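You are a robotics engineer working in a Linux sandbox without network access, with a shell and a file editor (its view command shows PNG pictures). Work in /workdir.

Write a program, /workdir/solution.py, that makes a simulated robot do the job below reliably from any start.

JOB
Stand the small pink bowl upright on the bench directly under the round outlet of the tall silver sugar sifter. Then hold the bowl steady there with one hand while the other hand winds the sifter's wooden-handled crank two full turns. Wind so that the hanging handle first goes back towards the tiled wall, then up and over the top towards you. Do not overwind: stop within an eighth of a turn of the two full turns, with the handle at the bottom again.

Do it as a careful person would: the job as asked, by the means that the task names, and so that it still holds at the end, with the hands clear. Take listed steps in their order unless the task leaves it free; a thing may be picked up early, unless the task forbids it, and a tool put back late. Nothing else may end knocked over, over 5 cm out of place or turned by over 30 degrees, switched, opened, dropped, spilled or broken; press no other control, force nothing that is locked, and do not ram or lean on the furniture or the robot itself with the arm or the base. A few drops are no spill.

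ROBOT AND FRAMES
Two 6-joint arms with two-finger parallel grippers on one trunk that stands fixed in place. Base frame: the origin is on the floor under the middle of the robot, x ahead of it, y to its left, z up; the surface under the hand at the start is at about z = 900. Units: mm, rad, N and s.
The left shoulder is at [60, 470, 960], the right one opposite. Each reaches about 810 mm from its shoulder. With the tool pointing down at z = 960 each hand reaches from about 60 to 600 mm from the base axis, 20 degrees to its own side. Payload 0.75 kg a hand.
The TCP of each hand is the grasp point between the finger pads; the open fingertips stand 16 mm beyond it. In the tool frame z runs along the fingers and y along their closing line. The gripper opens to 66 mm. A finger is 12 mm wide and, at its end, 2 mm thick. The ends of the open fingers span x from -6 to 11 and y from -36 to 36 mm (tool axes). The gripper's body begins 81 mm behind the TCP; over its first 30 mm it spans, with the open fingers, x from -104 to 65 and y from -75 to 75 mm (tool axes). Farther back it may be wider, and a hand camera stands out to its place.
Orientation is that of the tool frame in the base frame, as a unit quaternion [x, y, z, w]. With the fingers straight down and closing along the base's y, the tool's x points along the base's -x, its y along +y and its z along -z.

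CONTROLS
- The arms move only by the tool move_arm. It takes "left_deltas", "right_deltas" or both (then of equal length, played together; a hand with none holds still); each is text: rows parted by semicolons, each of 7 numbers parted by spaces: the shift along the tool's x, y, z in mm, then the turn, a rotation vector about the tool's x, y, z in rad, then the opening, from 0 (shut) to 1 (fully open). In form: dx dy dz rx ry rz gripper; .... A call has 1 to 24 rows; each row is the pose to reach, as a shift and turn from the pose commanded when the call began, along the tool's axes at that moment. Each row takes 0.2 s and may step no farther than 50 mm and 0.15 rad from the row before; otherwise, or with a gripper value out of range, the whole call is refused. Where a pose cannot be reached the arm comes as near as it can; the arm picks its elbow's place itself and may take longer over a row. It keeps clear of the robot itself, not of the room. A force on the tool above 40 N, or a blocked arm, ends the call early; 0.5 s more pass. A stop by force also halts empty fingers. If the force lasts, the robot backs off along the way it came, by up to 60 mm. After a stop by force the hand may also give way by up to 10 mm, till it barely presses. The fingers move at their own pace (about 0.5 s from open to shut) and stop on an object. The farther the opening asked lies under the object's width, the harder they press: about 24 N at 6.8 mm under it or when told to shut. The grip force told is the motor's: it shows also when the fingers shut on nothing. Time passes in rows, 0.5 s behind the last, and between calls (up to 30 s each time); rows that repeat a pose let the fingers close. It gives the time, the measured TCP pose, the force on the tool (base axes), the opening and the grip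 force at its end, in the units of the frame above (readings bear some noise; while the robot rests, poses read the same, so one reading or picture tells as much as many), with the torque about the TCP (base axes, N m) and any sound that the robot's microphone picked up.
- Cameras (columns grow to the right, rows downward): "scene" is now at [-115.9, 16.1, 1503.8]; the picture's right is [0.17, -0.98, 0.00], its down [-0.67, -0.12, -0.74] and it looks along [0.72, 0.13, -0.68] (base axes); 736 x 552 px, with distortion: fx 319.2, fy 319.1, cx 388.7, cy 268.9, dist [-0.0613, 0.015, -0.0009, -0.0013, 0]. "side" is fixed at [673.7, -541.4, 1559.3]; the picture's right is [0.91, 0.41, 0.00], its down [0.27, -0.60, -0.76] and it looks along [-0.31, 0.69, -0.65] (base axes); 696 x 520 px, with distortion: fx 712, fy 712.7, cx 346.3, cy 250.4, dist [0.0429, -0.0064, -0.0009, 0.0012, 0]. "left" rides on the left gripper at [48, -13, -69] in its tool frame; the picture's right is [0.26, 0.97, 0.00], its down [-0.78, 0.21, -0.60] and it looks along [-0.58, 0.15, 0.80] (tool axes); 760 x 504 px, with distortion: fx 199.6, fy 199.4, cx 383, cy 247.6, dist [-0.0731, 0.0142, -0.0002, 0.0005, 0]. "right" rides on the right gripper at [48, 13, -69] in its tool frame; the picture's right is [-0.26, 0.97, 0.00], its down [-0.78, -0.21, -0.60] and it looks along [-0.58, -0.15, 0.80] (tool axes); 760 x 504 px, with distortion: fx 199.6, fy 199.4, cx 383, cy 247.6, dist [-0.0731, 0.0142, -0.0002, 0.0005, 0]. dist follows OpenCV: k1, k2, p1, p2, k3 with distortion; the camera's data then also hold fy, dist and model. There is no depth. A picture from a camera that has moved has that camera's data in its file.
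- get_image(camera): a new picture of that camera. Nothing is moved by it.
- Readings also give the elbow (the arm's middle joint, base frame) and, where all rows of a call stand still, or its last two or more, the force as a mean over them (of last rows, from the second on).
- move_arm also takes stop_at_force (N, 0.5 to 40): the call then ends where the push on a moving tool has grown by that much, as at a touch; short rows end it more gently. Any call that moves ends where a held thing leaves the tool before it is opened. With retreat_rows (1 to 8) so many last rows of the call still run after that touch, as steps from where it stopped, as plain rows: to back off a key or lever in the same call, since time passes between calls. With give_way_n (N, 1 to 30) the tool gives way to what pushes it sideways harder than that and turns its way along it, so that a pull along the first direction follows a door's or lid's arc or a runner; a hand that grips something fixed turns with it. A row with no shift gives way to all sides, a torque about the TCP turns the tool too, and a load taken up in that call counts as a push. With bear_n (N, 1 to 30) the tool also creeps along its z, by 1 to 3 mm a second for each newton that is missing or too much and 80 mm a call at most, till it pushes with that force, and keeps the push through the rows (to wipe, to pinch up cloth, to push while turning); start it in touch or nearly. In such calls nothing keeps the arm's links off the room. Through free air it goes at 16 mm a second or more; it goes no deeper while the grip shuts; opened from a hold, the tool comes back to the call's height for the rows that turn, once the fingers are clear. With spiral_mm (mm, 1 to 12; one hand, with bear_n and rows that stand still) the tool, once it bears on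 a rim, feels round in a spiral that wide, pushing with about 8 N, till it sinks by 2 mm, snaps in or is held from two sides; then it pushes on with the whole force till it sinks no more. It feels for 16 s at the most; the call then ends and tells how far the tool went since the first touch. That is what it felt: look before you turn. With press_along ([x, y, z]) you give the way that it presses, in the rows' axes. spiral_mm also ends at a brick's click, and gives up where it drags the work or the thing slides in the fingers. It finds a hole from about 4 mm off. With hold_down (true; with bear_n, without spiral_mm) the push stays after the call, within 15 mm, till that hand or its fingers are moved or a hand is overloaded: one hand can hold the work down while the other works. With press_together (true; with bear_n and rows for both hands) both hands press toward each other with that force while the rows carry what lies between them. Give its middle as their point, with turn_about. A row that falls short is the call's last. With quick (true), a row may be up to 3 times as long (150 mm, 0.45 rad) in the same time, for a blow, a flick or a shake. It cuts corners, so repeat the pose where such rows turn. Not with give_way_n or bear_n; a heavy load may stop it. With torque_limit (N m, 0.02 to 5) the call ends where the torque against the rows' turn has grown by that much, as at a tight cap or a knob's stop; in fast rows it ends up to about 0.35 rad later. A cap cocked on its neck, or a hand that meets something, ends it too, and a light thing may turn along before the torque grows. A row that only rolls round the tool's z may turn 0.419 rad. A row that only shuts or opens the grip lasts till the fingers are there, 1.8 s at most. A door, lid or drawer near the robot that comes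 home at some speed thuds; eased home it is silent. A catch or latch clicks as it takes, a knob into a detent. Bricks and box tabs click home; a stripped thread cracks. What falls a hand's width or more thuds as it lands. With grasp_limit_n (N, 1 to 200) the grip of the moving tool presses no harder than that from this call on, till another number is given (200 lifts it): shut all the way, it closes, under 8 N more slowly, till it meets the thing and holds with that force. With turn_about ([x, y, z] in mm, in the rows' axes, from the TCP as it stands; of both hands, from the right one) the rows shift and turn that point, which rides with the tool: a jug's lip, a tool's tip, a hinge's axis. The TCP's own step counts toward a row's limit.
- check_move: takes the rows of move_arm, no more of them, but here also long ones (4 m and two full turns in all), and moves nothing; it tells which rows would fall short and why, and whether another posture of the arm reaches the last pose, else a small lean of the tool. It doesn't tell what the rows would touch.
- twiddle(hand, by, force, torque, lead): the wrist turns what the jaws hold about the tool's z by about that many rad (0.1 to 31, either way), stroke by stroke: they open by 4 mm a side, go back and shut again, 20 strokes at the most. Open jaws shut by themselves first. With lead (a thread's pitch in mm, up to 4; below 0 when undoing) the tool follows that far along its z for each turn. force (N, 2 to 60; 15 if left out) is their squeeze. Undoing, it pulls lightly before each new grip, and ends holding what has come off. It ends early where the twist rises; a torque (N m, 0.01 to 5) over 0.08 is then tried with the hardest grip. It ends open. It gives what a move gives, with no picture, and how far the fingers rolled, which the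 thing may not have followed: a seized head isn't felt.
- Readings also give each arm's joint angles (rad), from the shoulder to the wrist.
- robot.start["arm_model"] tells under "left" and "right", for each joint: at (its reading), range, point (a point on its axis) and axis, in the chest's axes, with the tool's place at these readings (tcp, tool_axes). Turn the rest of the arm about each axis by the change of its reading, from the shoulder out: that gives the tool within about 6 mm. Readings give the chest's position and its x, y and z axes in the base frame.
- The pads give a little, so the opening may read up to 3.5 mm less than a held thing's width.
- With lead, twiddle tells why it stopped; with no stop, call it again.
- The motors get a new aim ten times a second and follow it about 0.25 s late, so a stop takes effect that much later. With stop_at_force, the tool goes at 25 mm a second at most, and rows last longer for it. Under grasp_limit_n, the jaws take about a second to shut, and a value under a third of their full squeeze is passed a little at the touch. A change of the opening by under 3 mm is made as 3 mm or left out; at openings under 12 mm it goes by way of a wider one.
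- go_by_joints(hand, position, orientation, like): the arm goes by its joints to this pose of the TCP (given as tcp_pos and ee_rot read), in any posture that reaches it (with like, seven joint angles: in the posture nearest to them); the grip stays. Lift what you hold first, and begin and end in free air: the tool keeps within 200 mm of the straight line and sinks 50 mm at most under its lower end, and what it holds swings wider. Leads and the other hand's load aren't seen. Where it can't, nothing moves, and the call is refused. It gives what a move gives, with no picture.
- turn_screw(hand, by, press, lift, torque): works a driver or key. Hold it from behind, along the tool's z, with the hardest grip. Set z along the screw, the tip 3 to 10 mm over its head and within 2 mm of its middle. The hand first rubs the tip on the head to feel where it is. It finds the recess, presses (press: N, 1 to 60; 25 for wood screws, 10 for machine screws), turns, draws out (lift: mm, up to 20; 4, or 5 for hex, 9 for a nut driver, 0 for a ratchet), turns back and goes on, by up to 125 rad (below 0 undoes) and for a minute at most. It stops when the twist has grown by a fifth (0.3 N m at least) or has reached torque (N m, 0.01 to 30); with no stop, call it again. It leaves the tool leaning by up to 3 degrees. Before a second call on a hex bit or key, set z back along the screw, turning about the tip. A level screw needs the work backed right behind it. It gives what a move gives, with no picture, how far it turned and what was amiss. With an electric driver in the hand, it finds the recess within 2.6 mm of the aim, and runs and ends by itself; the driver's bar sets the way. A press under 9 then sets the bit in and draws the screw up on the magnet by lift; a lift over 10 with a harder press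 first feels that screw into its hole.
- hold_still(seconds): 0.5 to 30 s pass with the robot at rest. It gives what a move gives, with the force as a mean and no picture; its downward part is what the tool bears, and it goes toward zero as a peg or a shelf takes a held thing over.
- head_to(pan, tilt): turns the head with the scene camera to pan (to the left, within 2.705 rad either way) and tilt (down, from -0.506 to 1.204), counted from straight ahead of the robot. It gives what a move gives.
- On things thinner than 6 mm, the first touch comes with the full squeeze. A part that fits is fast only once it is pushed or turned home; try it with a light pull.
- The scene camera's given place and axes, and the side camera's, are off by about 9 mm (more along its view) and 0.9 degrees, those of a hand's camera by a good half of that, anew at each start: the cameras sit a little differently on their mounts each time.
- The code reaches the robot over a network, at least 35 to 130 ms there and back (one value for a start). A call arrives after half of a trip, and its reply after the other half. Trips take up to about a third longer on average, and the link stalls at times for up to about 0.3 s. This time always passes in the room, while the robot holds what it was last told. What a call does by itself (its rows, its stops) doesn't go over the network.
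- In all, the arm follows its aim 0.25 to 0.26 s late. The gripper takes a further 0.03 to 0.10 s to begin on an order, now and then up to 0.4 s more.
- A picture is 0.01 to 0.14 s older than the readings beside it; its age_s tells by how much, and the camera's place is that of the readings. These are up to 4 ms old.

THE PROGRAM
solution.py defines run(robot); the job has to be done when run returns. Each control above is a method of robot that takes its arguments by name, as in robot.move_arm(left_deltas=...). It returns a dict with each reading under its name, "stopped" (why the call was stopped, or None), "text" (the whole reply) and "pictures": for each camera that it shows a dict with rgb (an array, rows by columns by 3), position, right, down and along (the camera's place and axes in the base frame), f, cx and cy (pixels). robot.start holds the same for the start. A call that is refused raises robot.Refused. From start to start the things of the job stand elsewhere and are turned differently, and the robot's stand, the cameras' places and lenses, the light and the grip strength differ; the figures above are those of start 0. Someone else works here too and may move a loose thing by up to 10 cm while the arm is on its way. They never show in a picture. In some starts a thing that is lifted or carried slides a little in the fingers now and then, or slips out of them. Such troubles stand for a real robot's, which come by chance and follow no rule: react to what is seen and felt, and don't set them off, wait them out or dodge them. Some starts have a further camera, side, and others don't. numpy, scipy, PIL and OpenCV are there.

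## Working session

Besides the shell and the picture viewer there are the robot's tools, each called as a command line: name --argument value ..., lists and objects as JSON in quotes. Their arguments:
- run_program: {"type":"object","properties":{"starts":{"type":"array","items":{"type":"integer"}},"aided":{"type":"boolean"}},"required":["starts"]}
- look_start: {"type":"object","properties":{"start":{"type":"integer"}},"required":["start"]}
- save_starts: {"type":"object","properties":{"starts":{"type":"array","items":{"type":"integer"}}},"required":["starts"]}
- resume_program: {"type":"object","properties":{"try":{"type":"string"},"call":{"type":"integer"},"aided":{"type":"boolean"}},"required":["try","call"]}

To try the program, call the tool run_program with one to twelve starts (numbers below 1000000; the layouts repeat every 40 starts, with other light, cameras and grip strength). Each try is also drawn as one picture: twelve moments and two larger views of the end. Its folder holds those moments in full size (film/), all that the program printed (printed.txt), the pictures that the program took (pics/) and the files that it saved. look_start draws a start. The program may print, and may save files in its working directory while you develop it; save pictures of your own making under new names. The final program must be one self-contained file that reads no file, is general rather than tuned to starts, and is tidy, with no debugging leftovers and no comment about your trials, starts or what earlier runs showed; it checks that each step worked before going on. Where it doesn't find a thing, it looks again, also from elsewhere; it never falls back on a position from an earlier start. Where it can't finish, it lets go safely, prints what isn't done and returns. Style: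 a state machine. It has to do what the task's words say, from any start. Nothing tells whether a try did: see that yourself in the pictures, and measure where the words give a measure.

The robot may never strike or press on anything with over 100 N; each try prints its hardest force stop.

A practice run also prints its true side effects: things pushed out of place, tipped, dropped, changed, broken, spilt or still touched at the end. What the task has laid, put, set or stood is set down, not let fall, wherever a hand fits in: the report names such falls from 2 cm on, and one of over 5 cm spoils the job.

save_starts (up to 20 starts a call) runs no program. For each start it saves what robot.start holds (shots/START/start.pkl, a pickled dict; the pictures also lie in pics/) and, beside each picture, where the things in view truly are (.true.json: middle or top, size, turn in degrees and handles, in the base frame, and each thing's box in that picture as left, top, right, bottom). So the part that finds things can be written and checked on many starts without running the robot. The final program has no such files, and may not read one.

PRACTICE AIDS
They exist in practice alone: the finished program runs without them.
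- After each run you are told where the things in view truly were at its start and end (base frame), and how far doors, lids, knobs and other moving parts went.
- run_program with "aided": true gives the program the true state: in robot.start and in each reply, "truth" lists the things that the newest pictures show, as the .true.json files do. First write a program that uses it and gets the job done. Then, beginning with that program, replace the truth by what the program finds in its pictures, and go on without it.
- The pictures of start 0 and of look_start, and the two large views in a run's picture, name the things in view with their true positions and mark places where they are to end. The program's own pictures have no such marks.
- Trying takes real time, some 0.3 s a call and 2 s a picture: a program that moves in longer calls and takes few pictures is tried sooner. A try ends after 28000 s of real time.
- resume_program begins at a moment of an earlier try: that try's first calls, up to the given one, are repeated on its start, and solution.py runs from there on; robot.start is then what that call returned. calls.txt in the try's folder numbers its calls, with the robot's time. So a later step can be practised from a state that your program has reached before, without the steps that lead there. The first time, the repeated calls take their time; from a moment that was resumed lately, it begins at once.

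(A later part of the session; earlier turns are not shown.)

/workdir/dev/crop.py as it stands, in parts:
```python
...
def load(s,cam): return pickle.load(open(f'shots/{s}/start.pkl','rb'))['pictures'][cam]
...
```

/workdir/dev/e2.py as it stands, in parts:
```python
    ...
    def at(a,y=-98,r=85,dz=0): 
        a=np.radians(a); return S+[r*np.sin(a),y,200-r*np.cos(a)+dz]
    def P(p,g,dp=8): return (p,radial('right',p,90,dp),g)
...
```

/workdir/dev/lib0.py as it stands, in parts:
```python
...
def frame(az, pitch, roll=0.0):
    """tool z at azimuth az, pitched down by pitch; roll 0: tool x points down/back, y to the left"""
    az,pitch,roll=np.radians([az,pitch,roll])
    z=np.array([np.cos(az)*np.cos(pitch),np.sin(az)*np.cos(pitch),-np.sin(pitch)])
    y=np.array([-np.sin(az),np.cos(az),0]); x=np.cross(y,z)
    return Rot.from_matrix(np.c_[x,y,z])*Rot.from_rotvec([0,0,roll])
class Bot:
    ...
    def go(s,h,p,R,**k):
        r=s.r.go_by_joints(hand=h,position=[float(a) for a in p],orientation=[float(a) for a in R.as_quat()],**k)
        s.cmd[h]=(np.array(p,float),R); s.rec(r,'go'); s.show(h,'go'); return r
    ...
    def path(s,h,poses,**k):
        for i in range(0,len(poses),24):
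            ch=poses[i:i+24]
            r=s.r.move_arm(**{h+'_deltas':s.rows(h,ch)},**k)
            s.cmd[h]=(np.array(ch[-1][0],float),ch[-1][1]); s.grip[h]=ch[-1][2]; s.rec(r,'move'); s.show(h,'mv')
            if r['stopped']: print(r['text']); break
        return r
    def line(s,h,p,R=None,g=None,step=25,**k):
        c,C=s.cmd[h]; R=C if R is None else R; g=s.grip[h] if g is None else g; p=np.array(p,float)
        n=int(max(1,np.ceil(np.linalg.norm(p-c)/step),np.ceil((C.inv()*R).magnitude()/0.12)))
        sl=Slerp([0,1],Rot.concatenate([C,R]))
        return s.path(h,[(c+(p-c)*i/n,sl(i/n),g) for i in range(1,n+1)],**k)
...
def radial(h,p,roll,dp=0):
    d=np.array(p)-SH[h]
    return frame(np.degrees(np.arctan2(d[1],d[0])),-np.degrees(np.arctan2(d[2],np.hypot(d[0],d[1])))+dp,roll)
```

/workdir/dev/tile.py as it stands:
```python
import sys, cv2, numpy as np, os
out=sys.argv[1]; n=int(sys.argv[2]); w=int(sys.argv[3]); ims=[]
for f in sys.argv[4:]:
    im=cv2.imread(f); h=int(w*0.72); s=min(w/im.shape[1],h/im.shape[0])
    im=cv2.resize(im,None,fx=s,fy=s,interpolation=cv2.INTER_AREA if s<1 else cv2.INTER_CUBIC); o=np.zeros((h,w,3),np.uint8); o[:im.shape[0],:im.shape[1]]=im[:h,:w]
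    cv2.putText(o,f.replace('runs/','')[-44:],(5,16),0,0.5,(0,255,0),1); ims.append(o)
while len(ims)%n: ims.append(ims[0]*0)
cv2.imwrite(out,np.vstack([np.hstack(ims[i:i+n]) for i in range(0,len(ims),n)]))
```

```bash
cd /workdir; grep -E '^(mv|go|[0-9]+ |free|reach|stopped)' runs/004_start5/printed.txt | cut -c1-215
```

```text
go left t 2.0 p [ 330.8  256.9 1111.9] err [ 0.8 -3.1 -8.1] rot [ 0.81  1.68 -0.04] F [7.3, -6.9, 7.3] gap 66.0 q [0.698, -0.501, 0.0, 2.053, -0.075, 0.84, 0.115] 
go right t 3.9 p [ 331.9 -277.9 1112.7] err [ 1.9  2.1 -7.3] rot [-0.76  1.31 -0.11] F [8.3, 7.9, 8.0] gap 66.0 q [0.618, -0.545, 0.0, 2.082, -0.005, 0.845, 0.01] 
go right t 7.6 p [ 587.3 -169.7 1044.2] err [ -2.7   0.3 -10.8] rot [-0.95  1.15  0.32] F [-12.9, -6.4, 2.6] gap 66.0 q [0.517, 0.363, 0.0, 1.824, -0.007, -0.606, 1.573] 
free circle
mv right t 8.8 p [ 629.5 -169.1 1056.8] err [-3.    0.9  -9.59] rot [-0.39  0.95  0.29] F [-15.0, -7.6, -0.2] gap 66.0 q [0.485, 0.449, 0.0, 1.641, -0.002, -0.524, 1.573] 
mv right t 10.0 p [ 661.8 -168.2 1086.2] err [ -1.81   1.8  -11.3 ] rot [-0.34  1.15  0.36] F [-18.1, -7.8, -0.8] gap 66.0 q [0.464, 0.504, 0.0, 1.463, -0.009, -0.436, 1.581] 
mv right t 11.4 p [ 674.8 -167.4 1126.9] err [ -0.2   2.6 -13.1] rot [-0.5   1.27  0.09] F [-17.7, -9.8, -2.2] gap 66.0 q [0.457, 0.511, 0.0, 1.346, 0.003, -0.379, 1.567] 
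mv right t 12.8 p [ 672.  -166.1 1144.3] err [  8.39   3.9  -38.2 ] rot [-1.45  3.45 -0.  ] F [11.1, 5.7, -4.4] gap 66.0 q [0.461, 0.492, 0.0, 1.33, 0.002, -0.368, 1.573] 
mv right t 14.0 p [ 643.2 -166.6 1182.2] err [ 10.7    3.4  -31.41] rot [-1.27  2.83 -0.09] F [20.8, 8.8, 2.4] gap 66.0 q [0.48, 0.389, 0.0, 1.412, -0.002, -0.41, 1.574] 
mv right t 15.2 p [ 600.4 -166.1 1198.2] err [ 10.4   3.9 -26.8] rot [-1.44  2.5  -0.31] F [17.7, 9.3, 2.4] gap 66.0 q [0.513, 0.264, 0.0, 1.574, 0.005, -0.489, 1.564] 
mv right t 16.5 p [ 557.7 -166.8 1189.6] err [ 10.2    3.2  -24.01] rot [-1.21  2.26 -0.34] F [14.9, 10.2, 1.1] gap 66.0 q [0.548, 0.161, 0.0, 1.761, 0.002, -0.583, 1.569] 
mv right t 17.7 p [ 524.7 -168.7 1161.1] err [  8.31   1.3  -21.4 ] rot [-1.01  2.12 -0.2 ] F [14.0, 9.7, -0.1] gap 66.0 q [0.574, 0.099, 0.0, 1.927, -0.003, -0.661, 1.578] 
mv right t 18.9 p [ 509.5 -169.4 1129.2] err [  4.5   0.6 -10.8] rot [-0.79  1.25  0.02] F [8.4, 5.6, 2.1] gap 66.0 q [0.588, 0.093, 0.0, 2.023, -0.009, -0.703, 1.58] 
mv right t 20.2 p [ 515.2 -167.9 1094.6] err [-1.19  2.1  -2.9 ] rot [-0.07  0.66  0.16] F [-3.1, -2.0, 3.6] gap 66.0 q [0.586, 0.145, 0.0, 2.04, 0.003, -0.712, 1.573] 
mv right t 21.4 p [ 544.6 -169.6 1058.4] err [-2.9   0.4  -7.99] rot [-0.33  0.94  0.26] F [-13.1, -7.8, -0.4] gap 66.0 q [0.553, 0.251, 0.0, 1.972, -0.007, -0.681, 1.578] 
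mv right t 22.7 p [ 587.3 -169.  1046.4] err [-2.7  1.  -8.6] rot [-0.41  1.11  0.26] F [-14.5, -7.5, 1.1] gap 66.0 q [0.518, 0.361, 0.0, 1.82, -0.002, -0.607, 1.574] 
mv right t 23.9 p [ 629.8 -169.  1055.6] err [ -2.7    1.   -10.79] rot [-0.39  0.95  0.29] F [-16.0, -8.8, -0.2] gap 66.0 q [0.485, 0.452, 0.0, 1.641, -0.007, -0.527, 1.578] 
reach
mv right t 25.3 p [ 679.3 -190.8 1116. ] err [ -0.78   2.29 -13.77] rot [-0.62  1.92  0.35] F [-17.1, -8.6, 1.0] gap 66.0 q [0.422, 0.541, 0.0, 1.412, -0.003, -0.593, 1.576] 
700 697.0087015238762 ['time_s: 25.3'] []
mv right t 26.4 p [ 713.6 -176.1 1125.7] err [ -1.91   1.17 -13.78] rot [-0.5   1.48  0.11] F [-21.3, -9.4, -2.8] gap 66.0 q [0.422, 0.663, 0.0, 1.168, -0.002, -0.478, 1.576] 
740 735.5451447735891 ['time_s: 26.4'] []
mv right t 27.4 p [ 741.7 -163.8 1132.4] err [ -0.39   1.6  -14.35] rot [-0.33  1.29  0.01] F [-27.4, -11.8, -2.6] gap 66.0 q [0.422, 0.791, 0.0, 0.913, 0.003, -0.354, 1.569] 
770 766.9387785214672 ['time_s: 27.4'] []
mv right t 28.2 p [ 756.1 -157.1 1136.5] err [  0.73   2.37 -13.89] rot [-0.32  1.17  0.12] F [-30.6, -13.7, -4.1] gap 66.0 q [0.422, 0.878, 0.0, 0.738, 0.002, -0.267, 1.571] 
785 783.3350943242617 ['time_s: 28.2'] []
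mv right t 29.1 p [ 765.7 -152.6 1138.3] err [  1.47   2.91 -14.52] rot [-0.32  1.17  0.12] F [-32.9, -12.9, -4.4] gap 66.0 q [0.422, 0.955, 0.0, 0.586, -0.002, -0.192, 1.574] 
795 794.0693546536096 ['time_s: 29.1'] []
mv right t 29.9 p [ 770.5 -150.6 1138.5] err [  1.84   2.93 -15.53] rot [-0.32  1.17  0.12] F [-32.6, -14.1, -4.0] gap 66.0 q [0.422, 1.004, 0.0, 0.489, -0.003, -0.143, 1.576] 
800 799.180117370296 ['time_s: 29.9'] []
mv right t 30.8 p [ 773.7 -148.8 1138.6] err [  2.38   3.54 -16.16] rot [-0.47  1.24  0.24] F [-28.3, -12.8, -3.0] gap 66.0 q [0.422, 1.054, 0.0, 0.387, -0.012, -0.093, 1.585] 
803 802.7671455658857 ['time_s: 30.8'] []
mv right t 31.8 p [ 775.6 -147.7 1140.1] err [  2.51   3.85 -15.14] rot [-0.36  1.28  0.23] F [-9.9, -9.1, 0.5] gap 66.0 q [0.422, 1.11, 0.0, 0.272, -0.03, -0.033, 1.602] 
805 805.2308116310503 ['time_s: 31.8'] []
mv right t 32.9 p [ 775.6 -147.7 1140.1] err [  0.74   3.06 -15.63] rot [-0.36  1.28  0.23] F [-8.1, -7.3, -0.4] gap 66.0 q [0.422, 1.11, 0.0, 0.272, -0.031, -0.033, 1.604] 
807 805.2308116310503 ['time_s: 32.9'] []
mv right t 33.8 p [ 775.6 -147.7 1140.1] err [ -3.69   1.08 -16.84] rot [-0.36  1.28  0.23] F [-8.2, -7.3, 1.4] gap 66.0 q [0.422, 1.11, 0.0, 0.272, -0.031, -0.033, 1.604] 
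812 805.2308116310503 ['time_s: 33.8'] ['right hand out of reach, approached as far as the arm can: row 1 (row 1: the arm is stretched; short by 7.0 mm and 0.0 rad)']
mv right t 34.6 p [ 775.6 -147.7 1140.1] err [-10.78  -2.08 -18.78] rot [-0.36  1.28  0.23] F [-7.2, -7.2, 1.3] gap 66.0 q [0.422, 1.11, 0.0, 0.272, -0.031, -0.033, 1.604] 
820 805.2308116310503 ['time_s: 34.6'] ['right hand out of reach, approached as far as the arm can: row 1 (row 1: the arm is stretched; short by 8.0 mm and 0.0 rad)']
mv right t 35.6 p [ 763.8 -153.3 1105.8] err [ -4.86   0.23 -48.23] rot [-1.2   3.27  0.26] F [35.4, 15.4, 0.4] gap 66.0 q [0.422, 0.932, 0.0, 0.712, -0.007, -0.258, 1.58] 
800 785.4240701684664 ['time_s: 35.6'] []
mv right t 36.4 p [ 746.3 -161.2 1103.7] err [ -4.64   0.24 -45.48] rot [-1.2   3.27  0.26] F [30.1, 13.3, -0.9] gap 66.0 q [0.422, 0.826, 0.0, 0.922, -0.005, -0.361, 1.578] 
780 766.1689239325751 ['time_s: 36.4'] []
mv right t 37.5 p [ 709.8 -177.7 1098.1] err [ -5.71  -0.43 -41.38] rot [-1.15  3.05  0.25] F [23.4, 11.9, -3.7] gap 66.0 q [0.422, 0.668, 0.0, 1.236, -0.005, -0.522, 1.578] 
740 725.7760949493995 ['time_s: 37.5'] []
mv right t 40.1 p [ 493.1 -148.3 1053.3] err [ -8.51  -4.92 -21.26] rot [-1.03  1.67 -0.09] F [12.9, 7.5, -5.3] gap 66.0 q [0.641, 0.143, 0.0, 2.079, 0.009, -0.585, 1.564] 
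go right t 41.1 p [ 514.3 -132.3 1024.3] err [-3.38 -0.81 -9.61] rot [-1.03  1.31  0.13] F [-11.4, -7.1, 2.3] gap 66.0 q [0.639, 0.278, 0.0, 2.005, -0.002, -0.651, 1.573] 
mv right t 42.5 p [ 550.  -105.9 1022.8] err [-3.84 -1.15 -9.65] rot [-0.59  0.91  0.16] F [-12.0, -9.1, 1.1] gap 66.0 q [0.639, 0.398, 0.0, 1.819, -0.002, -0.593, 1.573] 
mv right t 44.2 p [ 586.   -79.3 1021.1] err [-4.  -1.3 -9.9] rot [-0.66  0.95  0.13] F [-14.5, -11.5, 1.0] gap 66.0 q [0.639, 0.522, 0.0, 1.606, -0.002, -0.506, 1.573] 
mv right t 46.8 p [ 587.4  -79.9 1017.4] err [ -2.6  -1.9 -13.6] rot [-0.85  1.31 -0.16] F [-10.1, -7.0, 1.2] gap 23.6 q [0.639, 0.529, 0.0, 1.604, 0.009, -0.501, 1.564] 
mv right t 48.3 p [ 629.1  -79.6 1025.8] err [ -3.4   -1.6  -16.59] rot [-1.54  0.99  0.23] F [-21.5, -15.1, -0.6] gap 23.8 q [0.6, 0.618, 0.0, 1.417, -0.012, -0.412, 1.569] 
30 26.3
mv right t 49.8 p [ 662.2  -80.1 1050.2] err [ -1.41  -2.1  -23.3 ] rot [-1.69  1.72 -0.05] F [-22.4, -16.8, -3.0] gap 22.8 q [0.576, 0.681, 0.0, 1.232, 0.005, -0.319, 1.557] 
60 52.4
mv right t 51.2 p [ 679.5  -80.4 1079.3] err [  4.5  -2.4 -36.7] rot [-2.63  2.77 -0.56] F [-18.5, -14.3, -7.6] gap 21.1 q [0.562, 0.709, 0.0, 1.101, 0.012, -0.244, 1.545] 
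90 74.7
mv right t 52.7 p [ 681.3  -81.1 1088.1] err [ 17.69  -3.1  -70.4 ] rot [-3.66  5.16 -1.08] F [16.4, 5.7, -13.7] gap 20.9 q [0.559, 0.709, 0.0, 1.08, -0.002, -0.236, 1.566] 
120 80.7
mv right t 53.9 p [ 680.2  -80.8 1082.8] err [  47.7    -2.8  -106.81] rot [-5.29  8.08 -2.42] F [-15.9, -8.6, -5.6] gap 21.2 q [0.56, 0.709, 0.0, 1.093, 0.01, -0.241, 1.56] stopped in row 3 (right hand): the force 
stopped in row 3 (right hand): the force on the tool passed its limit at 40 N (the readings are from after the stop); the commanded pose is now the measured one
150 77.4
mv right t 55.1 p [ 675.2  -82.4 1063.8] err [  85.2   -4.4 -137.2] rot [-7.58 10.63 -4.27] F [-22.6, -14.6, -6.9] gap 20.7 q [0.562, 0.702, 0.0, 1.15, 0.003, -0.265, 1.562] stopped in row 3 (right hand): the force 
stopped in row 3 (right hand): the force on the tool passed its limit at 40 N (the readings are from after the stop); the commanded pose is now the measured one
180 63.6
mv right t 56.9 p [ 643.1  -83.8 1028.9] err [  95.6    -5.8  -160.71] rot [-8.61 13.39 -5.24] F [-7.9, -4.9, -2.4] gap 20.8 q [0.586, 0.641, 0.0, 1.354, 0.003, -0.36, 1.585] stopped in row 3 (right hand): the force
stopped in row 3 (right hand): the force on the tool passed its limit at 40 N (the readings are from after the stop); the commanded pose is now the measured one
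210 31.8
mv right t 58.8 p [ 609.7  -83.5 1015.7] err [  93.31   -5.5  -142.8 ] rot [-7.41 12.27 -5.5 ] F [18.0, 11.9, 3.0] gap 19.7 q [0.613, 0.574, 0.0, 1.52, 0.002, -0.452, 1.599] 
240 4.2
mv right t 60.2 p [ 587.9  -83.4 1017.4] err [ 82.9  -5.4 -98.6] rot [-4.59  8.79 -4.89] F [21.4, 16.8, 17.2] gap 19.2 q [0.63, 0.525, 0.0, 1.614, -0.01, -0.517, 1.613] 
270 -12.8
mv right t 61.6 p [ 587.1  -83.5 1016.8] err [ 70.71  -5.5  -56.7 ] rot [-1.82  5.47 -4.36] F [-4.0, 1.6, 35.6] gap 20.1 q [0.632, 0.527, 0.0, 1.618, -0.005, -0.525, 1.609] 
300 -13.4
mv right t 62.9 p [ 595.9  -83.7 1016.1] err [ 48.4   -5.7  -26.29] rot [ 0.75  2.8  -3.03] F [18.0, 12.1, 1.6] gap 19.6 q [0.625, 0.55, 0.0, 1.585, -0.003, -0.525, 1.613] stopped in row 3 (right hand): the force on
stopped in row 3 (right hand): the force on the tool passed its limit at 40 N (the readings are from after the stop); the commanded pose is now the measured one
330 -6.3
mv right t 64.8 p [ 628.7  -83.8 1017.3] err [ 38.7  -5.8 -13.7] rot [ 0.9   2.11 -2.48] F [-19.4, -12.5, 4.3] gap 18.7 q [0.597, 0.623, 0.0, 1.438, 0.0, -0.438, 1.604] 
360 13.4
mv right t 66.6 p [ 669.7  -81.9 1026.7] err [ 37.2   -3.9  -15.69] rot [ 1.1   1.86 -2.26] F [-20.3, -12.0, 4.5] gap 15.2 q [0.569, 0.728, 0.0, 1.218, 0.019, -0.335, 1.587] 
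390 32.1
mv right t 68.0 p [ 674.1  -87.2 1017.1] err [ 41.6   -9.2  -25.29] rot [ 0.5   3.   -2.96] F [-11.3, -6.4, 4.4] gap 65.6 q [0.56, 0.738, 0.0, 1.216, 0.026, -0.325, 1.58] 
mv right t 69.3 p [ 619.9 -121.8 1004.9] err [ 43.65  -2.2  -39.75] rot [-0.2   3.92 -2.77] F [16.1, 11.6, -3.2] gap 65.9 q [0.557, 0.553, 0.0, 1.592, 0.002, -0.494, 1.604] 
```

```bash
cd /workdir/runs/004_start5; python3 ../../dev/tile.py ../../dev/m1.png 3 640 b_right.png c_right.png d_right.png e_right.png e_side.png f30_right.png f60_right.png f90_right.png f120_right.png
```

```text
(no output)
```

View /workdir/dev/m1.png

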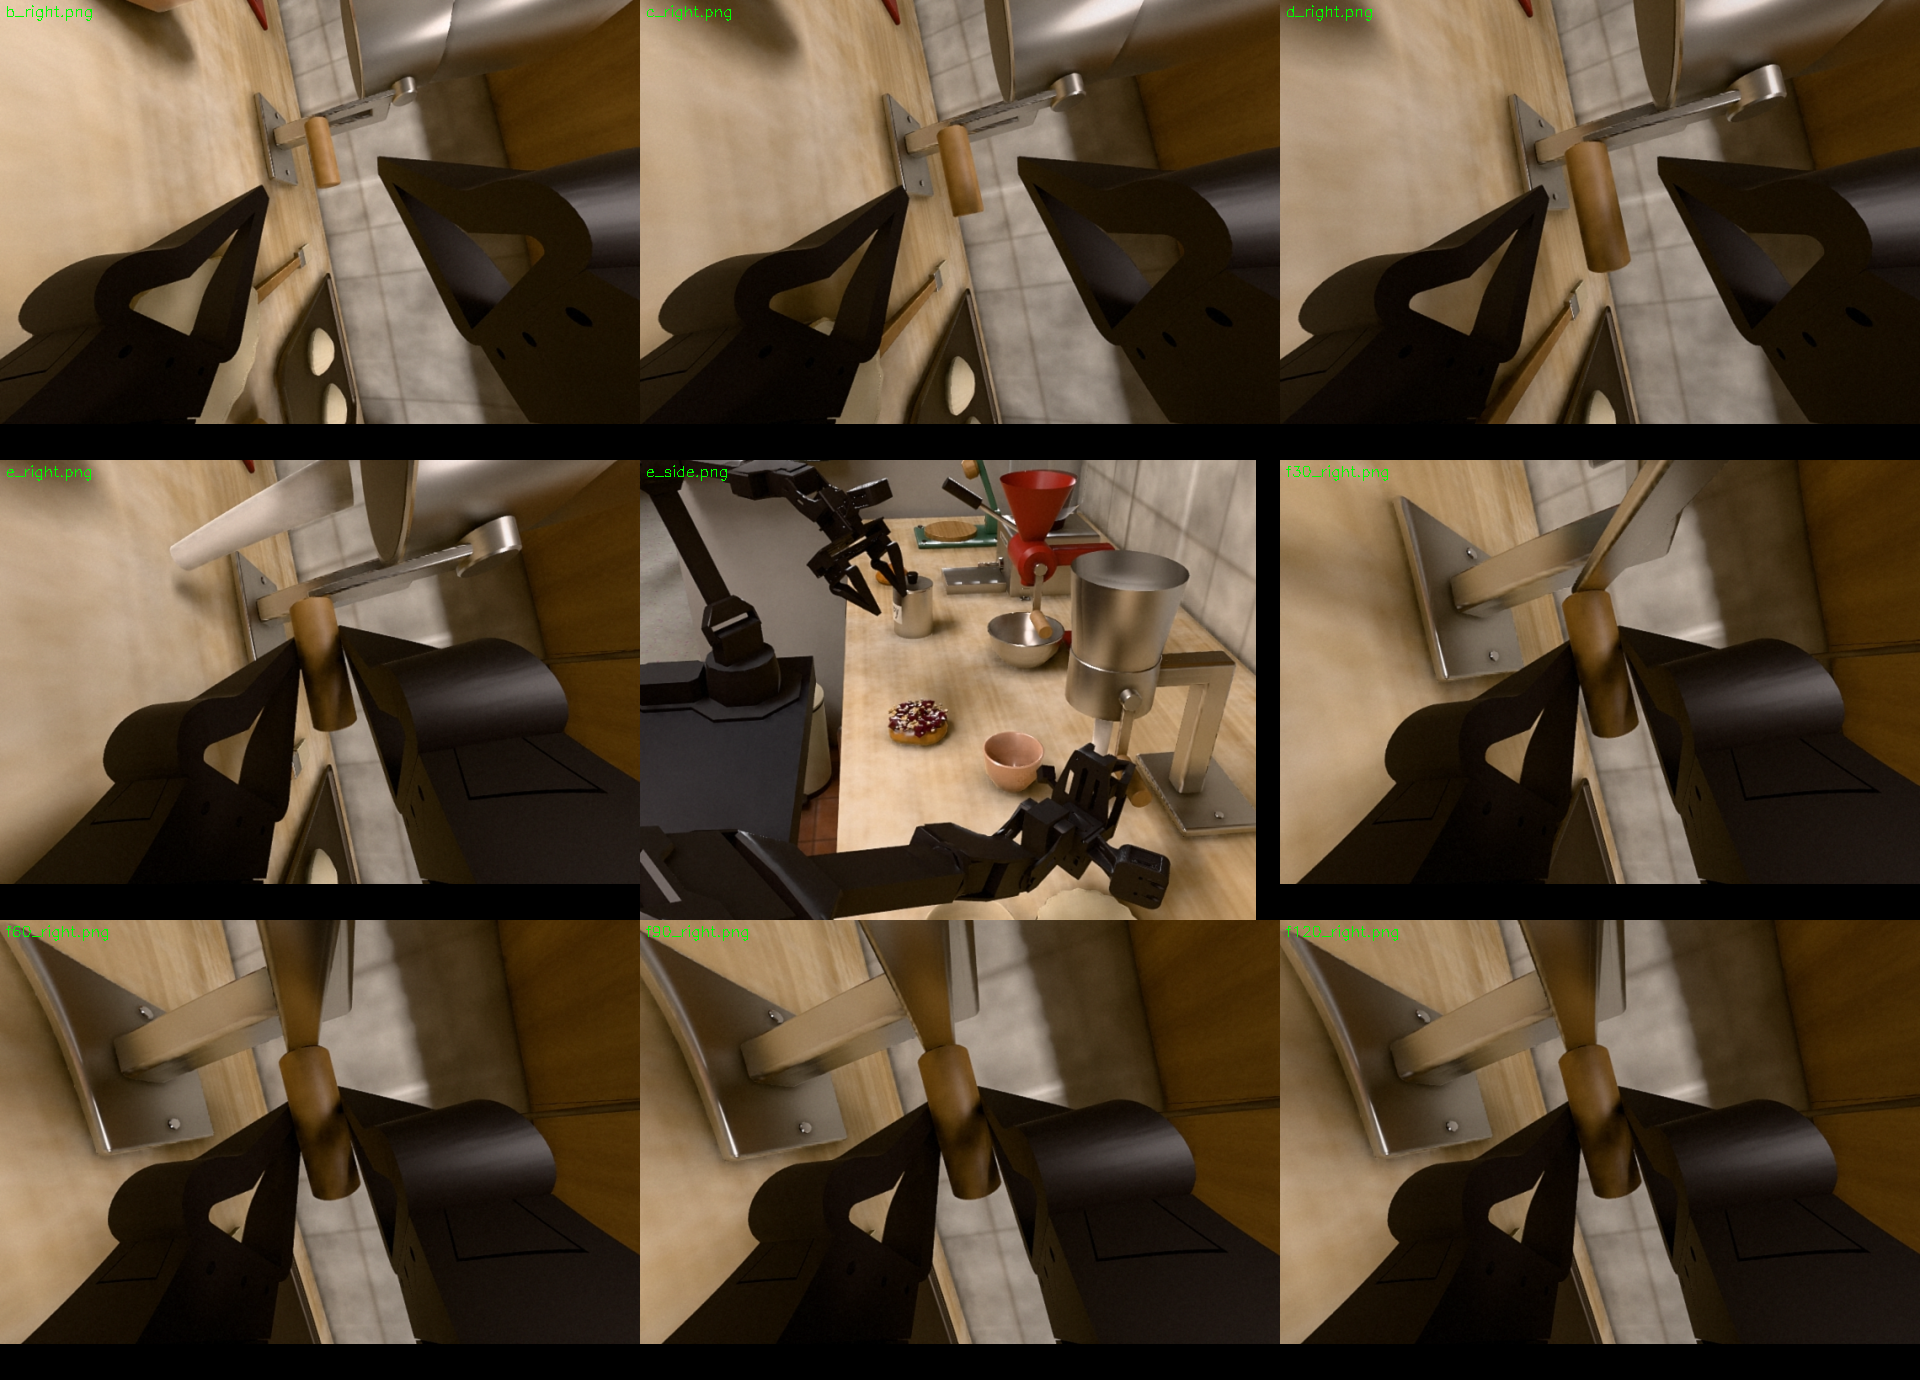

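```bash
cd /workdir; cat > dev/kin.py <<'E'
import numpy as np, pickle
from scipy.spatial.transform import Rotation as Rot
np.set_printoptions(precision=3, suppress=True, linewidth=220)
IDX=[0,1,3,4,5,6]
class Arm:
    def __init__(s,m,chest=(0,0,960)):
        s.at=np.array(m['at'])[IDX]; s.pt=np.array(m['point'])[IDX]+chest; s.ax=np.array(m['axis'])[IDX]
        s.ax/=np.linalg.norm(s.ax,axis=1)[:,None]
        s.tcp=np.array(m['tcp'])+chest; s.R=Rot.from_matrix(np.array(m['tool_axes']).T).as_matrix(); s.rng=np.array(m['range'])[IDX]
    def fk(s,q):
        R=np.eye(3); t=np.zeros(3); P=[];A=[]
        for i in range(6):
            p=R@s.pt[i]+t; a=R@s.ax[i]; P.append(p); A.append(a)
            Q=Rot.from_rotvec(a*(q[i]-s.at[i])).as_matrix(); R=Q@R; t=Q@(t-p)+p
        x=R@s.tcp+t; P=np.array(P); A=np.array(A)
        return x,R@s.R,np.vstack([np.cross(A,x-P).T,A.T]),P
    def ik(s,p,R,q):
        q=np.array(q,float)
        for _ in range(60):
            x,Q,J,_P=s.fk(q); e=np.r_[p-x,200*Rot.from_matrix(R@Q.T).as_rotvec()]; J=J.copy(); J[3:]*=200
            d=np.linalg.solve(J.T@J+4*np.eye(6),J.T@e); q+=d*min(1,0.3/max(1e-9,abs(d).max()))
            if abs(d).max()<1e-6: break
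        return q
E
cat > dev/id1.py <<'E'
import sys; sys.path.insert(0,'dev')
from kin import *
m=pickle.load(open('shots/5/start.pkl','rb'))['arm_model']
A=Arm(m['right']); log=pickle.load(open('runs/004_start5/log.pkl','rb')); qp=None
for tag,r,c in log:
    if tag not in('move','go'): continue
    q=np.array(r['right_joint angles'])[IDX]; x,R,J,P=A.fk(q)
    qc=A.ik(c['right'][0],Rot.from_quat(c['right'][1]).as_matrix(),q)
    tau=J[:3].T@np.array(r['right_force'])/1000+J[3:].T@np.array(r['right_ft_torque'])
    print('%5.1f'%r['time_s'],'fk',(x-r['right_tcp_pos']).round(1),'dq',np.round((q-qp)*1000).astype(int) if qp is not None else '','e',np.round((qc-q)*1000).astype(int),'tau',tau.round(2), 'lev',np.round([np.linalg.norm((P[2]-P[1])[:2]),np.linalg.norm((P[4]-P[2])[:2])]))
    qp=q
    if r['time_s']>53: break
E
python3 dev/id1.py
```

```text
  2.0 fk [-0.1 -0.3 -0.1] dq  e [ 0  0  0 -2  0 -1] tau [0.28 0.69 1.95 0.05 1.02 0.07] lev [120. 290.]
  3.9 fk [-0.2  0.1  0. ] dq [ -424  -753   982    -7 -1003 -1032] e [ -3 -21   1   1  -5  -5] tau [ 0.52 -0.54 -4.63  0.13 -2.35 -0.05] lev [105. 300.]
  7.6 fk [-0.2  0.2 -0.3] dq [ -101   908  -258    -2 -1451  1563] e [ -2  -5 -16   5  -4  -1] tau [ 0.47 -2.3   1.85 -0.1  -0.01 -0.02] lev [162. 245.]
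  8.8 fk [ 0.2 -0.5 -0.3] dq [ -32   86 -183    5   82    0] e [ -3  -3 -18   0   2  -1] tau [ 0.19 -1.93  2.15 -0.08 -0.41 -0.06] lev [184. 260.]
 10.0 fk [ 0.   0.1 -0.1] dq [ -21   55 -178   -7   88    8] e [ -3  -6 -15   6  -1  -8] tau [ 0.71 -2.33  2.11  0.   -0.39  0.08] lev [197. 277.]
 11.4 fk [ 0.3 -0.5 -0.5] dq [  -7    7 -117   12   57  -14] e [ -3 -10 -13  -6  -2   6] tau [-0.65 -2.13  2.13 -0.04 -0.22 -0.11] lev [199. 288.]
 12.8 fk [-0.1 -0.2  0.7] dq [  4 -19 -16  -1  11   6] e [  0 -46 -11  -5  -6   0] tau [0.09 5.49 1.69 0.04 1.34 0.04] lev [194. 291.]
 14.0 fk [-0.1  0.3  0.1] dq [  19 -103   82   -4  -42    1] e [  2 -45   0  -1  -9  -1] tau [-1.19  3.89 -1.44  0.07  0.8  -0.07] lev [169. 292.]
 15.2 fk [-0.  -0.1  0.6] dq [  33 -125  162    7  -79  -10] e [  2 -41   2  -8 -10   8] tau [-0.33  3.74 -1.41  0.02  0.86 -0.03] lev [136. 289.]
 16.5 fk [ 0.   0.2 -0.3] dq [  35 -103  187   -3  -94    5] e [  3 -42   2  -4  -6   3] tau [ 0.51  3.94 -1.11 -0.01  1.06  0.07] lev [107. 282.]
 17.7 fk [ 0.2 -0.3  0.5] dq [ 26 -62 166  -5 -78   9] e [  7 -35  -1   1  -5  -6] tau [ 0.26  3.97 -1.02  0.04  1.2   0.09] lev [ 89. 269.]
 18.9 fk [-0.1  0.3 -0.2] dq [ 14  -6  96  -6 -42   2] e [  5 -20   4   7 -10  -8] tau [-0.04  0.95 -1.82  0.09  0.29  0.07] lev [ 87. 256.]
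 20.2 fk [ 0.1 -0.4  0.3] dq [-2 52 17 12 -9 -7] e [-5 -1 -2 -5 -7 -1] tau [ 0.09 -2.38 -0.95 -0.09 -0.7  -0.05] lev [102. 245.]
 21.4 fk [ 0.2 -0.2  1.1] dq [-33 106 -68 -10  31   5] e [ -2  -2 -13   5   0  -6] tau [ 0.24 -1.71  2.44 -0.11 -0.43 -0.02] lev [132. 238.]
 22.7 fk [ 0.2 -0.2  0.7] dq [ -35  110 -152    5   74   -4] e [ -3  -3 -12   0  -3  -2] tau [ 0.47 -2.5   1.92 -0.12 -0.62 -0.01] lev [162. 246.]
 23.9 fk [-0.1 -0.1 -0.4] dq [ -33   91 -179   -5   80    4] e [ -3  -6 -18   5   5  -6] tau [-0.15 -1.99  2.42 -0.02 -0.36 -0.02] lev [185. 260.]
 25.3 fk [ 0.2 -0.8  0.4] dq [ -63   89 -229    4  -66   -2] e [ -2  -4 -18   1 -13  -4] tau [-0.52 -3.35  1.19  0.04 -0.67 -0.02] lev [206. 278.]
 26.4 fk [-0.1 -0.4  0.1] dq [   0  122 -244    1  115    0] e [ -2   2 -33  -1   3  -4] tau [ 0.13 -2.25  1.75 -0.03 -0.86 -0.01] lev [232. 290.]
 27.4 fk [ 0.2 -0.4  0.1] dq [   0  128 -255    5  124   -7] e [ -2  -2 -29  -6   6   4] tau [ 0.29 -3.56  0.81  0.01 -1.16  0.03] lev [255. 297.]
 28.2 fk [ 0.4 -0.4 -0.3] dq [   0   87 -175   -1   87    2] e [ -2  -7 -20  -6   3   3] tau [ 0.01 -3.14  0.64  0.03 -1.04  0.03] lev [269. 300.]
 29.1 fk [ 0.3 -0.4 -0.8] dq [   0   77 -152   -4   75    3] e [ -2 -10 -17  -4   3   2] tau [ 1.34 -3.23 -0.06  0.03 -1.07  0.1 ] lev [279. 300.]
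 29.9 fk [ 0.1 -0.3 -0.6] dq [  0  49 -97  -1  49   2] e [ -2  -8 -23  -5   6   2] tau [ 0.38 -3.62 -0.83  0.07 -1.2   0.08] lev [285. 299.]
 30.8 fk [ 0.  -0.6  0.8] dq [   0   50 -102   -9   50    9] e [ -2 -14  -9   0   1  -3] tau [-0.07 -3.64 -1.52  0.08 -1.2   0.07] lev [290. 297.]
 31.8 fk [ 0.1 -0.8  0.2] dq [   0   56 -115  -18   60   17] e [ -2 -21   6   3  -9  -5] tau [-3.33 -2.97 -1.8   0.07 -0.91  0.04] lev [295. 295.]
 32.9 fk [ 0.1 -0.8  0.2] dq [ 0  0  0 -1  0  2] e [  -2   19  -73 -588   31  585] tau [-2.59 -1.76 -1.05  0.11 -0.56  0.09] lev [295. 295.]
 33.8 fk [ 0.1 -0.8  0.2] dq [0 0 0 0 0 0] e [  -2   19  -75 -799   32  797] tau [-2.59 -3.16 -1.91  0.12 -0.89  0.09] lev [295. 295.]
 34.6 fk [ 0.1 -0.8  0.2] dq [0 0 0 0 0 0] e [  -2   19  -75 -856   32  854] tau [-2.81 -2.93 -1.78  0.1  -0.84  0.07] lev [295. 295.]
 35.6 fk [ 0.2 -0.3  0. ] dq [   0 -178  440   24 -225  -24] e [  -2   64 -246   -1  121   -2] tau [-0.36  5.75  0.8  -0.05  1.77 -0.07] lev [276. 299.]
 36.4 fk [ 0.1 -0.3 -0.5] dq [   0 -106  210    2 -103   -2] e [  -2   15 -143    1   67   -4] tau [-0.15  5.82  0.33 -0.01  1.81 -0.02] lev [261. 295.]
 37.5 fk [-0.2 -0.2 -0.1] dq [   0 -158  314    0 -161    0] e [  -2   -3 -101    2   47   -6] tau [ 0.85  6.67  0.6  -0.07  2.13  0.04] lev [233. 283.]
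 40.1 fk [0.  0.1 0.1] dq [ 219 -525  843   14  -63  -14] e [ -5  -3 -55 -11  24   8] tau [-0.87  3.84 -0.98  0.13  0.45 -0.04] lev [102. 239.]
 41.1 fk [-0.1  0.  -0.4] dq [ -2 135 -74 -11 -66   9] e [ -3  -2 -16   0 -11  -1] tau [ 0.52 -1.69  2.27 -0.05  0.17  0.04] lev [140. 227.]
 42.5 fk [-0.4 -0.1 -0.6] dq [   0  120 -186    0   58    0] e [ -2  -1 -23   0   3  -1] tau [-0.03 -2.03  1.98 -0.08 -0.48 -0.08] lev [171. 239.]
 44.2 fk [-0.1  0.2  0.4] dq [   0  124 -213    0   87    0] e [ -2   1 -24   0   4  -1] tau [-0.36 -2.21  2.26  0.02 -0.42 -0.03] lev [201. 255.]
 46.8 fk [-0.3  0.4 -0.6] dq [ 0  7 -2 11  5 -9] e [ -2  -6 -22 -11  -1   8] tau [ 0.19 -1.59  1.46  0.11 -0.2   0.13] lev [203. 254.]
 48.3 fk [-0.1 -0.  -0.5] dq [ -39   89 -187  -21   89    5] e [  0  -5 -31   9   5   4] tau [-0.11 -1.74  3.64 -0.23 -0.04 -0.23] lev [222. 268.]
 49.8 fk [-0.4  0.5  0.1] dq [ -24   63 -185   17   93  -12] e [  0 -10 -35  -9   5  17] tau [-1.31 -0.79  3.97 -0.09  0.31 -0.2 ] lev [235. 283.]
 51.2 fk [-0.  -0.3 -0.5] dq [ -14   28 -131    7   75  -12] e [  5 -29 -30 -17  -8  30] tau [-1.72  2.49  5.06 -0.08  1.19 -0.21] lev [241. 291.]
 52.7 fk [ 0.2 -0.1 -0.5] dq [ -3   0 -21 -14   8  21] e [ 17 -84 -15  -3 -13   9] tau [-3.   11.94  5.45 -0.04  2.54 -0.27] lev [241. 293.]
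 53.9 fk [ 0.5 -0.7 -0.6] dq [ 1  0 13 12 -5 -6] e [  40 -193   88  -14  -65   14] tau [0.76 1.45 3.51 0.09 0.64 0.12] lev [241. 292.]
```

```bash
cd /workdir; cat > dev/e3.py <<'E'
def run(robot):
    b=Bot(robot); b.show=lambda *a,**k:None
    pickle.dump(robot.start['arm_model'],open('model.pkl','wb'))
    rng=np.random.default_rng(int(robot.start['left_tcp_pos'][0]*10))
    b.go('left',[330,260,1140],frame(-35,45))
    b.go('right',[330,-280,1140],frame(35,45))
    for h,sg in(('right',1),('left',-1)):
        def pose():
            az=np.radians(rng.uniform(8,22) if h=='right' else rng.uniform(62,80)); d=rng.uniform(400,760) if h=='right' else rng.uniform(400,680); z=rng.uniform(1100,1230) if h=='right' else rng.uniform(1060,1150)
            p=np.array([60+d*np.cos(az),-470*sg+sg*d*np.sin(az),z])
            return p,(radial(h,p,90,8) if h=='right' else frame(sg*np.degrees(az)+rng.uniform(-15,15),rng.uniform(30,45)))
        if h=='left': b.go('right',[330,-420,1140],frame(10,45))
        b.go(h,*pose())
        for i in range(9):
            p,R=pose(); b.line(h,p,R)
            if b.last['stopped']: print(b.last['stopped']); b.go(h,p,R)
            for k in range(3):
                b.line(h,b.cmd[h][0]+rng.normal(0,12,3))
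                if b.last['stopped']: print(b.last['stopped']); b.go(h,p,R)
E
cat dev/lib0.py dev/e3.py > solution.py
```

```text
(no output)
```

run_program --starts '[12,24,37,52]' --aided true

```text
start 12: the program crashed; ended at 4 s after 3 calls; force stops 0; side effects: none; picture: runs/005_start12/film.png
truly, at the start (base frame, mm): small bowl middle [500.0, 113.0, 928.0], turned 13.0 degrees; sugar sifter stand top [690.0, 120.0, 900.0], turned 180.0 degrees; sugar sifter crank middle [690.0, 35.0, 1033.0], turned to 0.0 degrees (shut 0.0, open 360.0); egg wash bowl middle [490.0, -100.0, 920.0], turned 180.0 degrees; plum pastry middle [469.0, 310.0, 915.0]; chilled pie in its tin middle [612.0, -100.0, 915.0], turned 180.0 degrees
truly, at the end (base frame, mm): small bowl middle [500.0, 113.0, 928.0], turned 13.0 degrees; sugar sifter stand top [690.0, 120.0, 900.0], turned 180.0 degrees; sugar sifter crank middle [690.0, 35.0, 1033.0], turned to 0.0 degrees (shut 0.0, open 360.0); plum pastry middle [469.0, 310.0, 915.0]; egg wash bowl middle [490.0, -100.0, 920.0], turned 180.0 degrees; rolling pin middle [630.0, -400.0, 928.0], turned -90.0 degrees; chilled pie in its tin middle [612.0, -100.0, 915.0], turned 180.0 degrees; poppy seed mill crank middle [690.0, 445.0, 1033.0], turned to 0.0 degrees (shut 0.0, open 360.0)
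truly, parts that move: sugar sifter crank turns from 0 (shut) to 360 (open) degrees: 0 at the start, 0 to 0 on the way, 0 at the end; poppy seed mill crank turns from 0 (shut) to 360 (open) degrees: 0 at the start, 0 to 0 on the way, 0 at the end
Traceback (most recent call last):
  File "solution.py", line 67, in run
    b.go(h,*pose())
    ~~~~^^^^^^^^^^^
  File "solution.py", line 27, in go
    r=s.r.go_by_joints(hand=h,position=[float(a) for a in p],orientation=[float(a) for a in R.as_quat()],**k)
Refused: it found no way there; nothing moved

start 24: the program crashed; ended at 4 s after 3 calls; force stops 0; side effects: none; picture: runs/005_start24/film.png
truly, at the start (base frame, mm): small bowl middle [465.0, 100.0, 928.0], turned -151.0 degrees; sugar sifter stand top [690.0, 120.0, 900.0], turned -180.0 degrees; sugar sifter crank middle [690.0, 35.0, 1033.0], turned to 0.0 degrees (shut 0.0, open 360.0); egg wash bowl middle [490.0, -100.0, 920.0], turned 180.0 degrees; plum pastry middle [469.0, 310.0, 915.0]; chilled pie in its tin middle [612.0, -100.0, 915.0], turned 180.0 degrees
truly, at the end (base frame, mm): small bowl middle [465.0, 100.0, 928.0], turned -151.0 degrees; sugar sifter stand top [690.0, 120.0, 900.0], turned -180.0 degrees; sugar sifter crank middle [690.0, 35.0, 1033.0], turned to 0.0 degrees (shut 0.0, open 360.0); plum pastry middle [469.0, 310.0, 915.0]; egg wash bowl middle [490.0, -100.0, 920.0], turned 180.0 degrees; rolling pin middle [630.0, -400.0, 928.0], turned -90.0 degrees; chilled pie in its tin middle [612.0, -100.0, 915.0], turned 180.0 degrees; poppy seed mill crank middle [690.0, 445.0, 1033.0], turned to 0.0 degrees (shut 0.0, open 360.0)
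truly, parts that move: sugar sifter crank turns from 0 (shut) to 360 (open) degrees: 0 at the start, 0 to 0 on the way, 0 at the end; poppy seed mill crank turns from 0 (shut) to 360 (open) degrees: 0 at the start, 0 to 0 on the way, 0 at the end
Traceback (most recent call last):
  File "solution.py", line 67, in run
    b.go(h,*pose())
    ~~~~^^^^^^^^^^^
  File "solution.py", line 27, in go
    r=s.r.go_by_joints(hand=h,position=[float(a) for a in p],orientation=[float(a) for a in R.as_quat()],**k)
Refused: it found no way there; nothing moved

start 37: the program crashed; ended at 4 s after 3 calls; force stops 0; side effects: none; picture: runs/005_start37/film.png
truly, at the start (base frame, mm): small bowl middle [385.0, 156.0, 928.0], turned -82.0 degrees; sugar sifter stand top [690.0, 120.0, 900.0], turned 180.0 degrees; sugar sifter crank middle [690.0, 35.0, 1033.0], turned to 0.0 degrees (shut 0.0, open 360.0); egg wash bowl middle [490.0, -100.0, 920.0], turned 180.0 degrees; plum pastry middle [469.0, 310.0, 915.0]; chilled pie in its tin middle [612.0, -100.0, 915.0], turned 180.0 degrees
truly, at the end (base frame, mm): small bowl middle [385.0, 156.0, 928.0], turned -82.0 degrees; sugar sifter stand top [690.0, 120.0, 900.0], turned 180.0 degrees; sugar sifter crank middle [690.0, 35.0, 1033.0], turned to 0.0 degrees (shut 0.0, open 360.0); plum pastry middle [469.0, 310.0, 915.0]; egg wash bowl middle [490.0, -100.0, 920.0], turned 180.0 degrees; rolling pin middle [630.0, -400.0, 928.0], turned -90.0 degrees; chilled pie in its tin middle [612.0, -100.0, 915.0], turned 180.0 degrees; poppy seed mill crank middle [690.0, 445.0, 1033.0], turned to 0.0 degrees (shut 0.0, open 360.0)
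truly, parts that move: sugar sifter crank turns from 0 (shut) to 360 (open) degrees: 0 at the start, 0 to 0 on the way, 0 at the end; poppy seed mill crank turns from 0 (shut) to 360 (open) degrees: 0 at the start, 0 to 0 on the way, 0 at the end
Traceback (most recent call last):
  File "solution.py", line 67, in run
    b.go(h,*pose())
    ~~~~^^^^^^^^^^^
  File "solution.py", line 27, in go
    r=s.r.go_by_joints(hand=h,position=[float(a) for a in p],orientation=[float(a) for a in R.as_quat()],**k)
Refused: it found no way there; nothing moved

start 52: the program crashed; ended at 5 s after 3 calls; force stops 0; side effects: none; picture: runs/005_start52/film.png
truly, at the start (base frame, mm): small bowl middle [500.0, 113.0, 928.0], turned 13.0 degrees; sugar sifter stand top [690.0, 120.0, 900.0], turned 180.0 degrees; sugar sifter crank middle [690.0, 35.0, 1033.0], turned to 0.0 degrees (shut 0.0, open 360.0); poppy seed tin lid middle [490.0, 670.0, 1010.0], turned -90.0 degrees; egg wash bowl middle [490.0, -100.0, 920.0], turned 180.0 degrees; poppy seed tin middle [490.0, 670.0, 950.0], turned -90.0 degrees; chilled pie in its tin middle [612.0, -100.0, 915.0], turned 180.0 degrees; bread roll middle [460.0, 950.0, 917.0]; jam filler lever middle [658.0, 797.0, 1108.0], turned to -0.0 degrees (shut 0.0, open 45.0)
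truly, at the end (base frame, mm): small bowl middle [500.0, 113.0, 928.0], turned 13.0 degrees; sugar sifter stand top [690.0, 120.0, 900.0], turned 180.0 degrees; sugar sifter crank middle [690.0, 35.0, 1033.0], turned to 0.0 degrees (shut 0.0, open 360.0); plum pastry middle [469.0, 310.0, 915.0]; egg wash bowl middle [490.0, -100.0, 920.0], turned 180.0 degrees; rolling pin middle [630.0, -400.0, 928.0], turned -90.0 degrees; chilled pie in its tin middle [612.0, -100.0, 915.0], turned 180.0 degrees; poppy seed mill crank middle [690.0, 445.0, 1033.0], turned to 0.0 degrees (shut 0.0, open 360.0)
truly, parts that move: sugar sifter crank turns from 0 (shut) to 360 (open) degrees: 0 at the start, 0 to 0 on the way, 0 at the end; jam filler lever turns from 0 (shut) to 45 (open) degrees: -0 at the start, -0 to -0 on the way, -0 at the end; poppy seed mill crank turns from 0 (shut) to 360 (open) degrees: 0 at the start, 0 to 0 on the way, 0 at the end
Traceback (most recent call last):
  File "solution.py", line 67, in run
    b.go(h,*pose())
    ~~~~^^^^^^^^^^^
  File "solution.py", line 27, in go
    r=s.r.go_by_joints(hand=h,position=[float(a) for a in p],orientation=[float(a) for a in R.as_quat()],**k)
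Refused: it found no way there; nothing moved
```

```bash
cd /workdir; cat dev/kin.py >> dev/lib0.py; cat > dev/e3.py <<'E'
def run(robot):
    b=Bot(robot); b.show=lambda *a,**k:None
    M=robot.start['arm_model']; pickle.dump(M,open('model.pkl','wb'))
    rng=np.random.default_rng(int(robot.start['left_tcp_pos'][0]*10))
    b.go('left',[330,260,1140],frame(-35,45))
    b.go('right',[330,-280,1140],frame(35,45))
    for h,sg in(('right',1),('left',-1)):
        A=Arm(M[h])
        def jmove(q1):
            q0=A.ik(b.cmd[h][0],b.cmd[h][1].as_matrix(),np.array(b.last[h+'_joint angles'])[IDX])
            n=int(np.ceil(max(abs(q1-q0).max()/0.08,np.linalg.norm(A.fk(q1)[0]-A.fk(q0)[0])/25)))
            b.path(h,[(A.fk(q0+(q1-q0)*i/n)[0],Rot.from_matrix(A.fk(q0+(q1-q0)*i/n)[1]),1) for i in range(1,n+1)])
            if b.last['stopped']: print(b.last['stopped']); b.cmd[h]=b.pose(h)
        def pose():
            az=np.radians(rng.uniform(8,22) if h=='right' else rng.uniform(10,30)); d=rng.uniform(450,750) if h=='right' else rng.uniform(400,500); z=rng.uniform(1100,1200) if h=='right' else rng.uniform(1060,1150)
            p=np.array([60+d*np.cos(az),-470*sg+sg*d*np.sin(az),z])
            R=(radial(h,p,90,8) if h=='right' else frame(sg*np.degrees(az)-15,rng.uniform(30,45),170))
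            return A.ik(p,R.as_matrix(),[az,0.3,1.5,0,-0.5,1.57] if h=='right' else [az,0,1.8,0.3,0.5,-2.7])
        for i in range(9):
            q=pose(); print(h,q); jmove(q)
            for k in range(3):
                q=q+rng.normal(0,0.03,6); jmove(q)
E
cat dev/lib0.py dev/e3.py > solution.py
```

```text
(no output)
```

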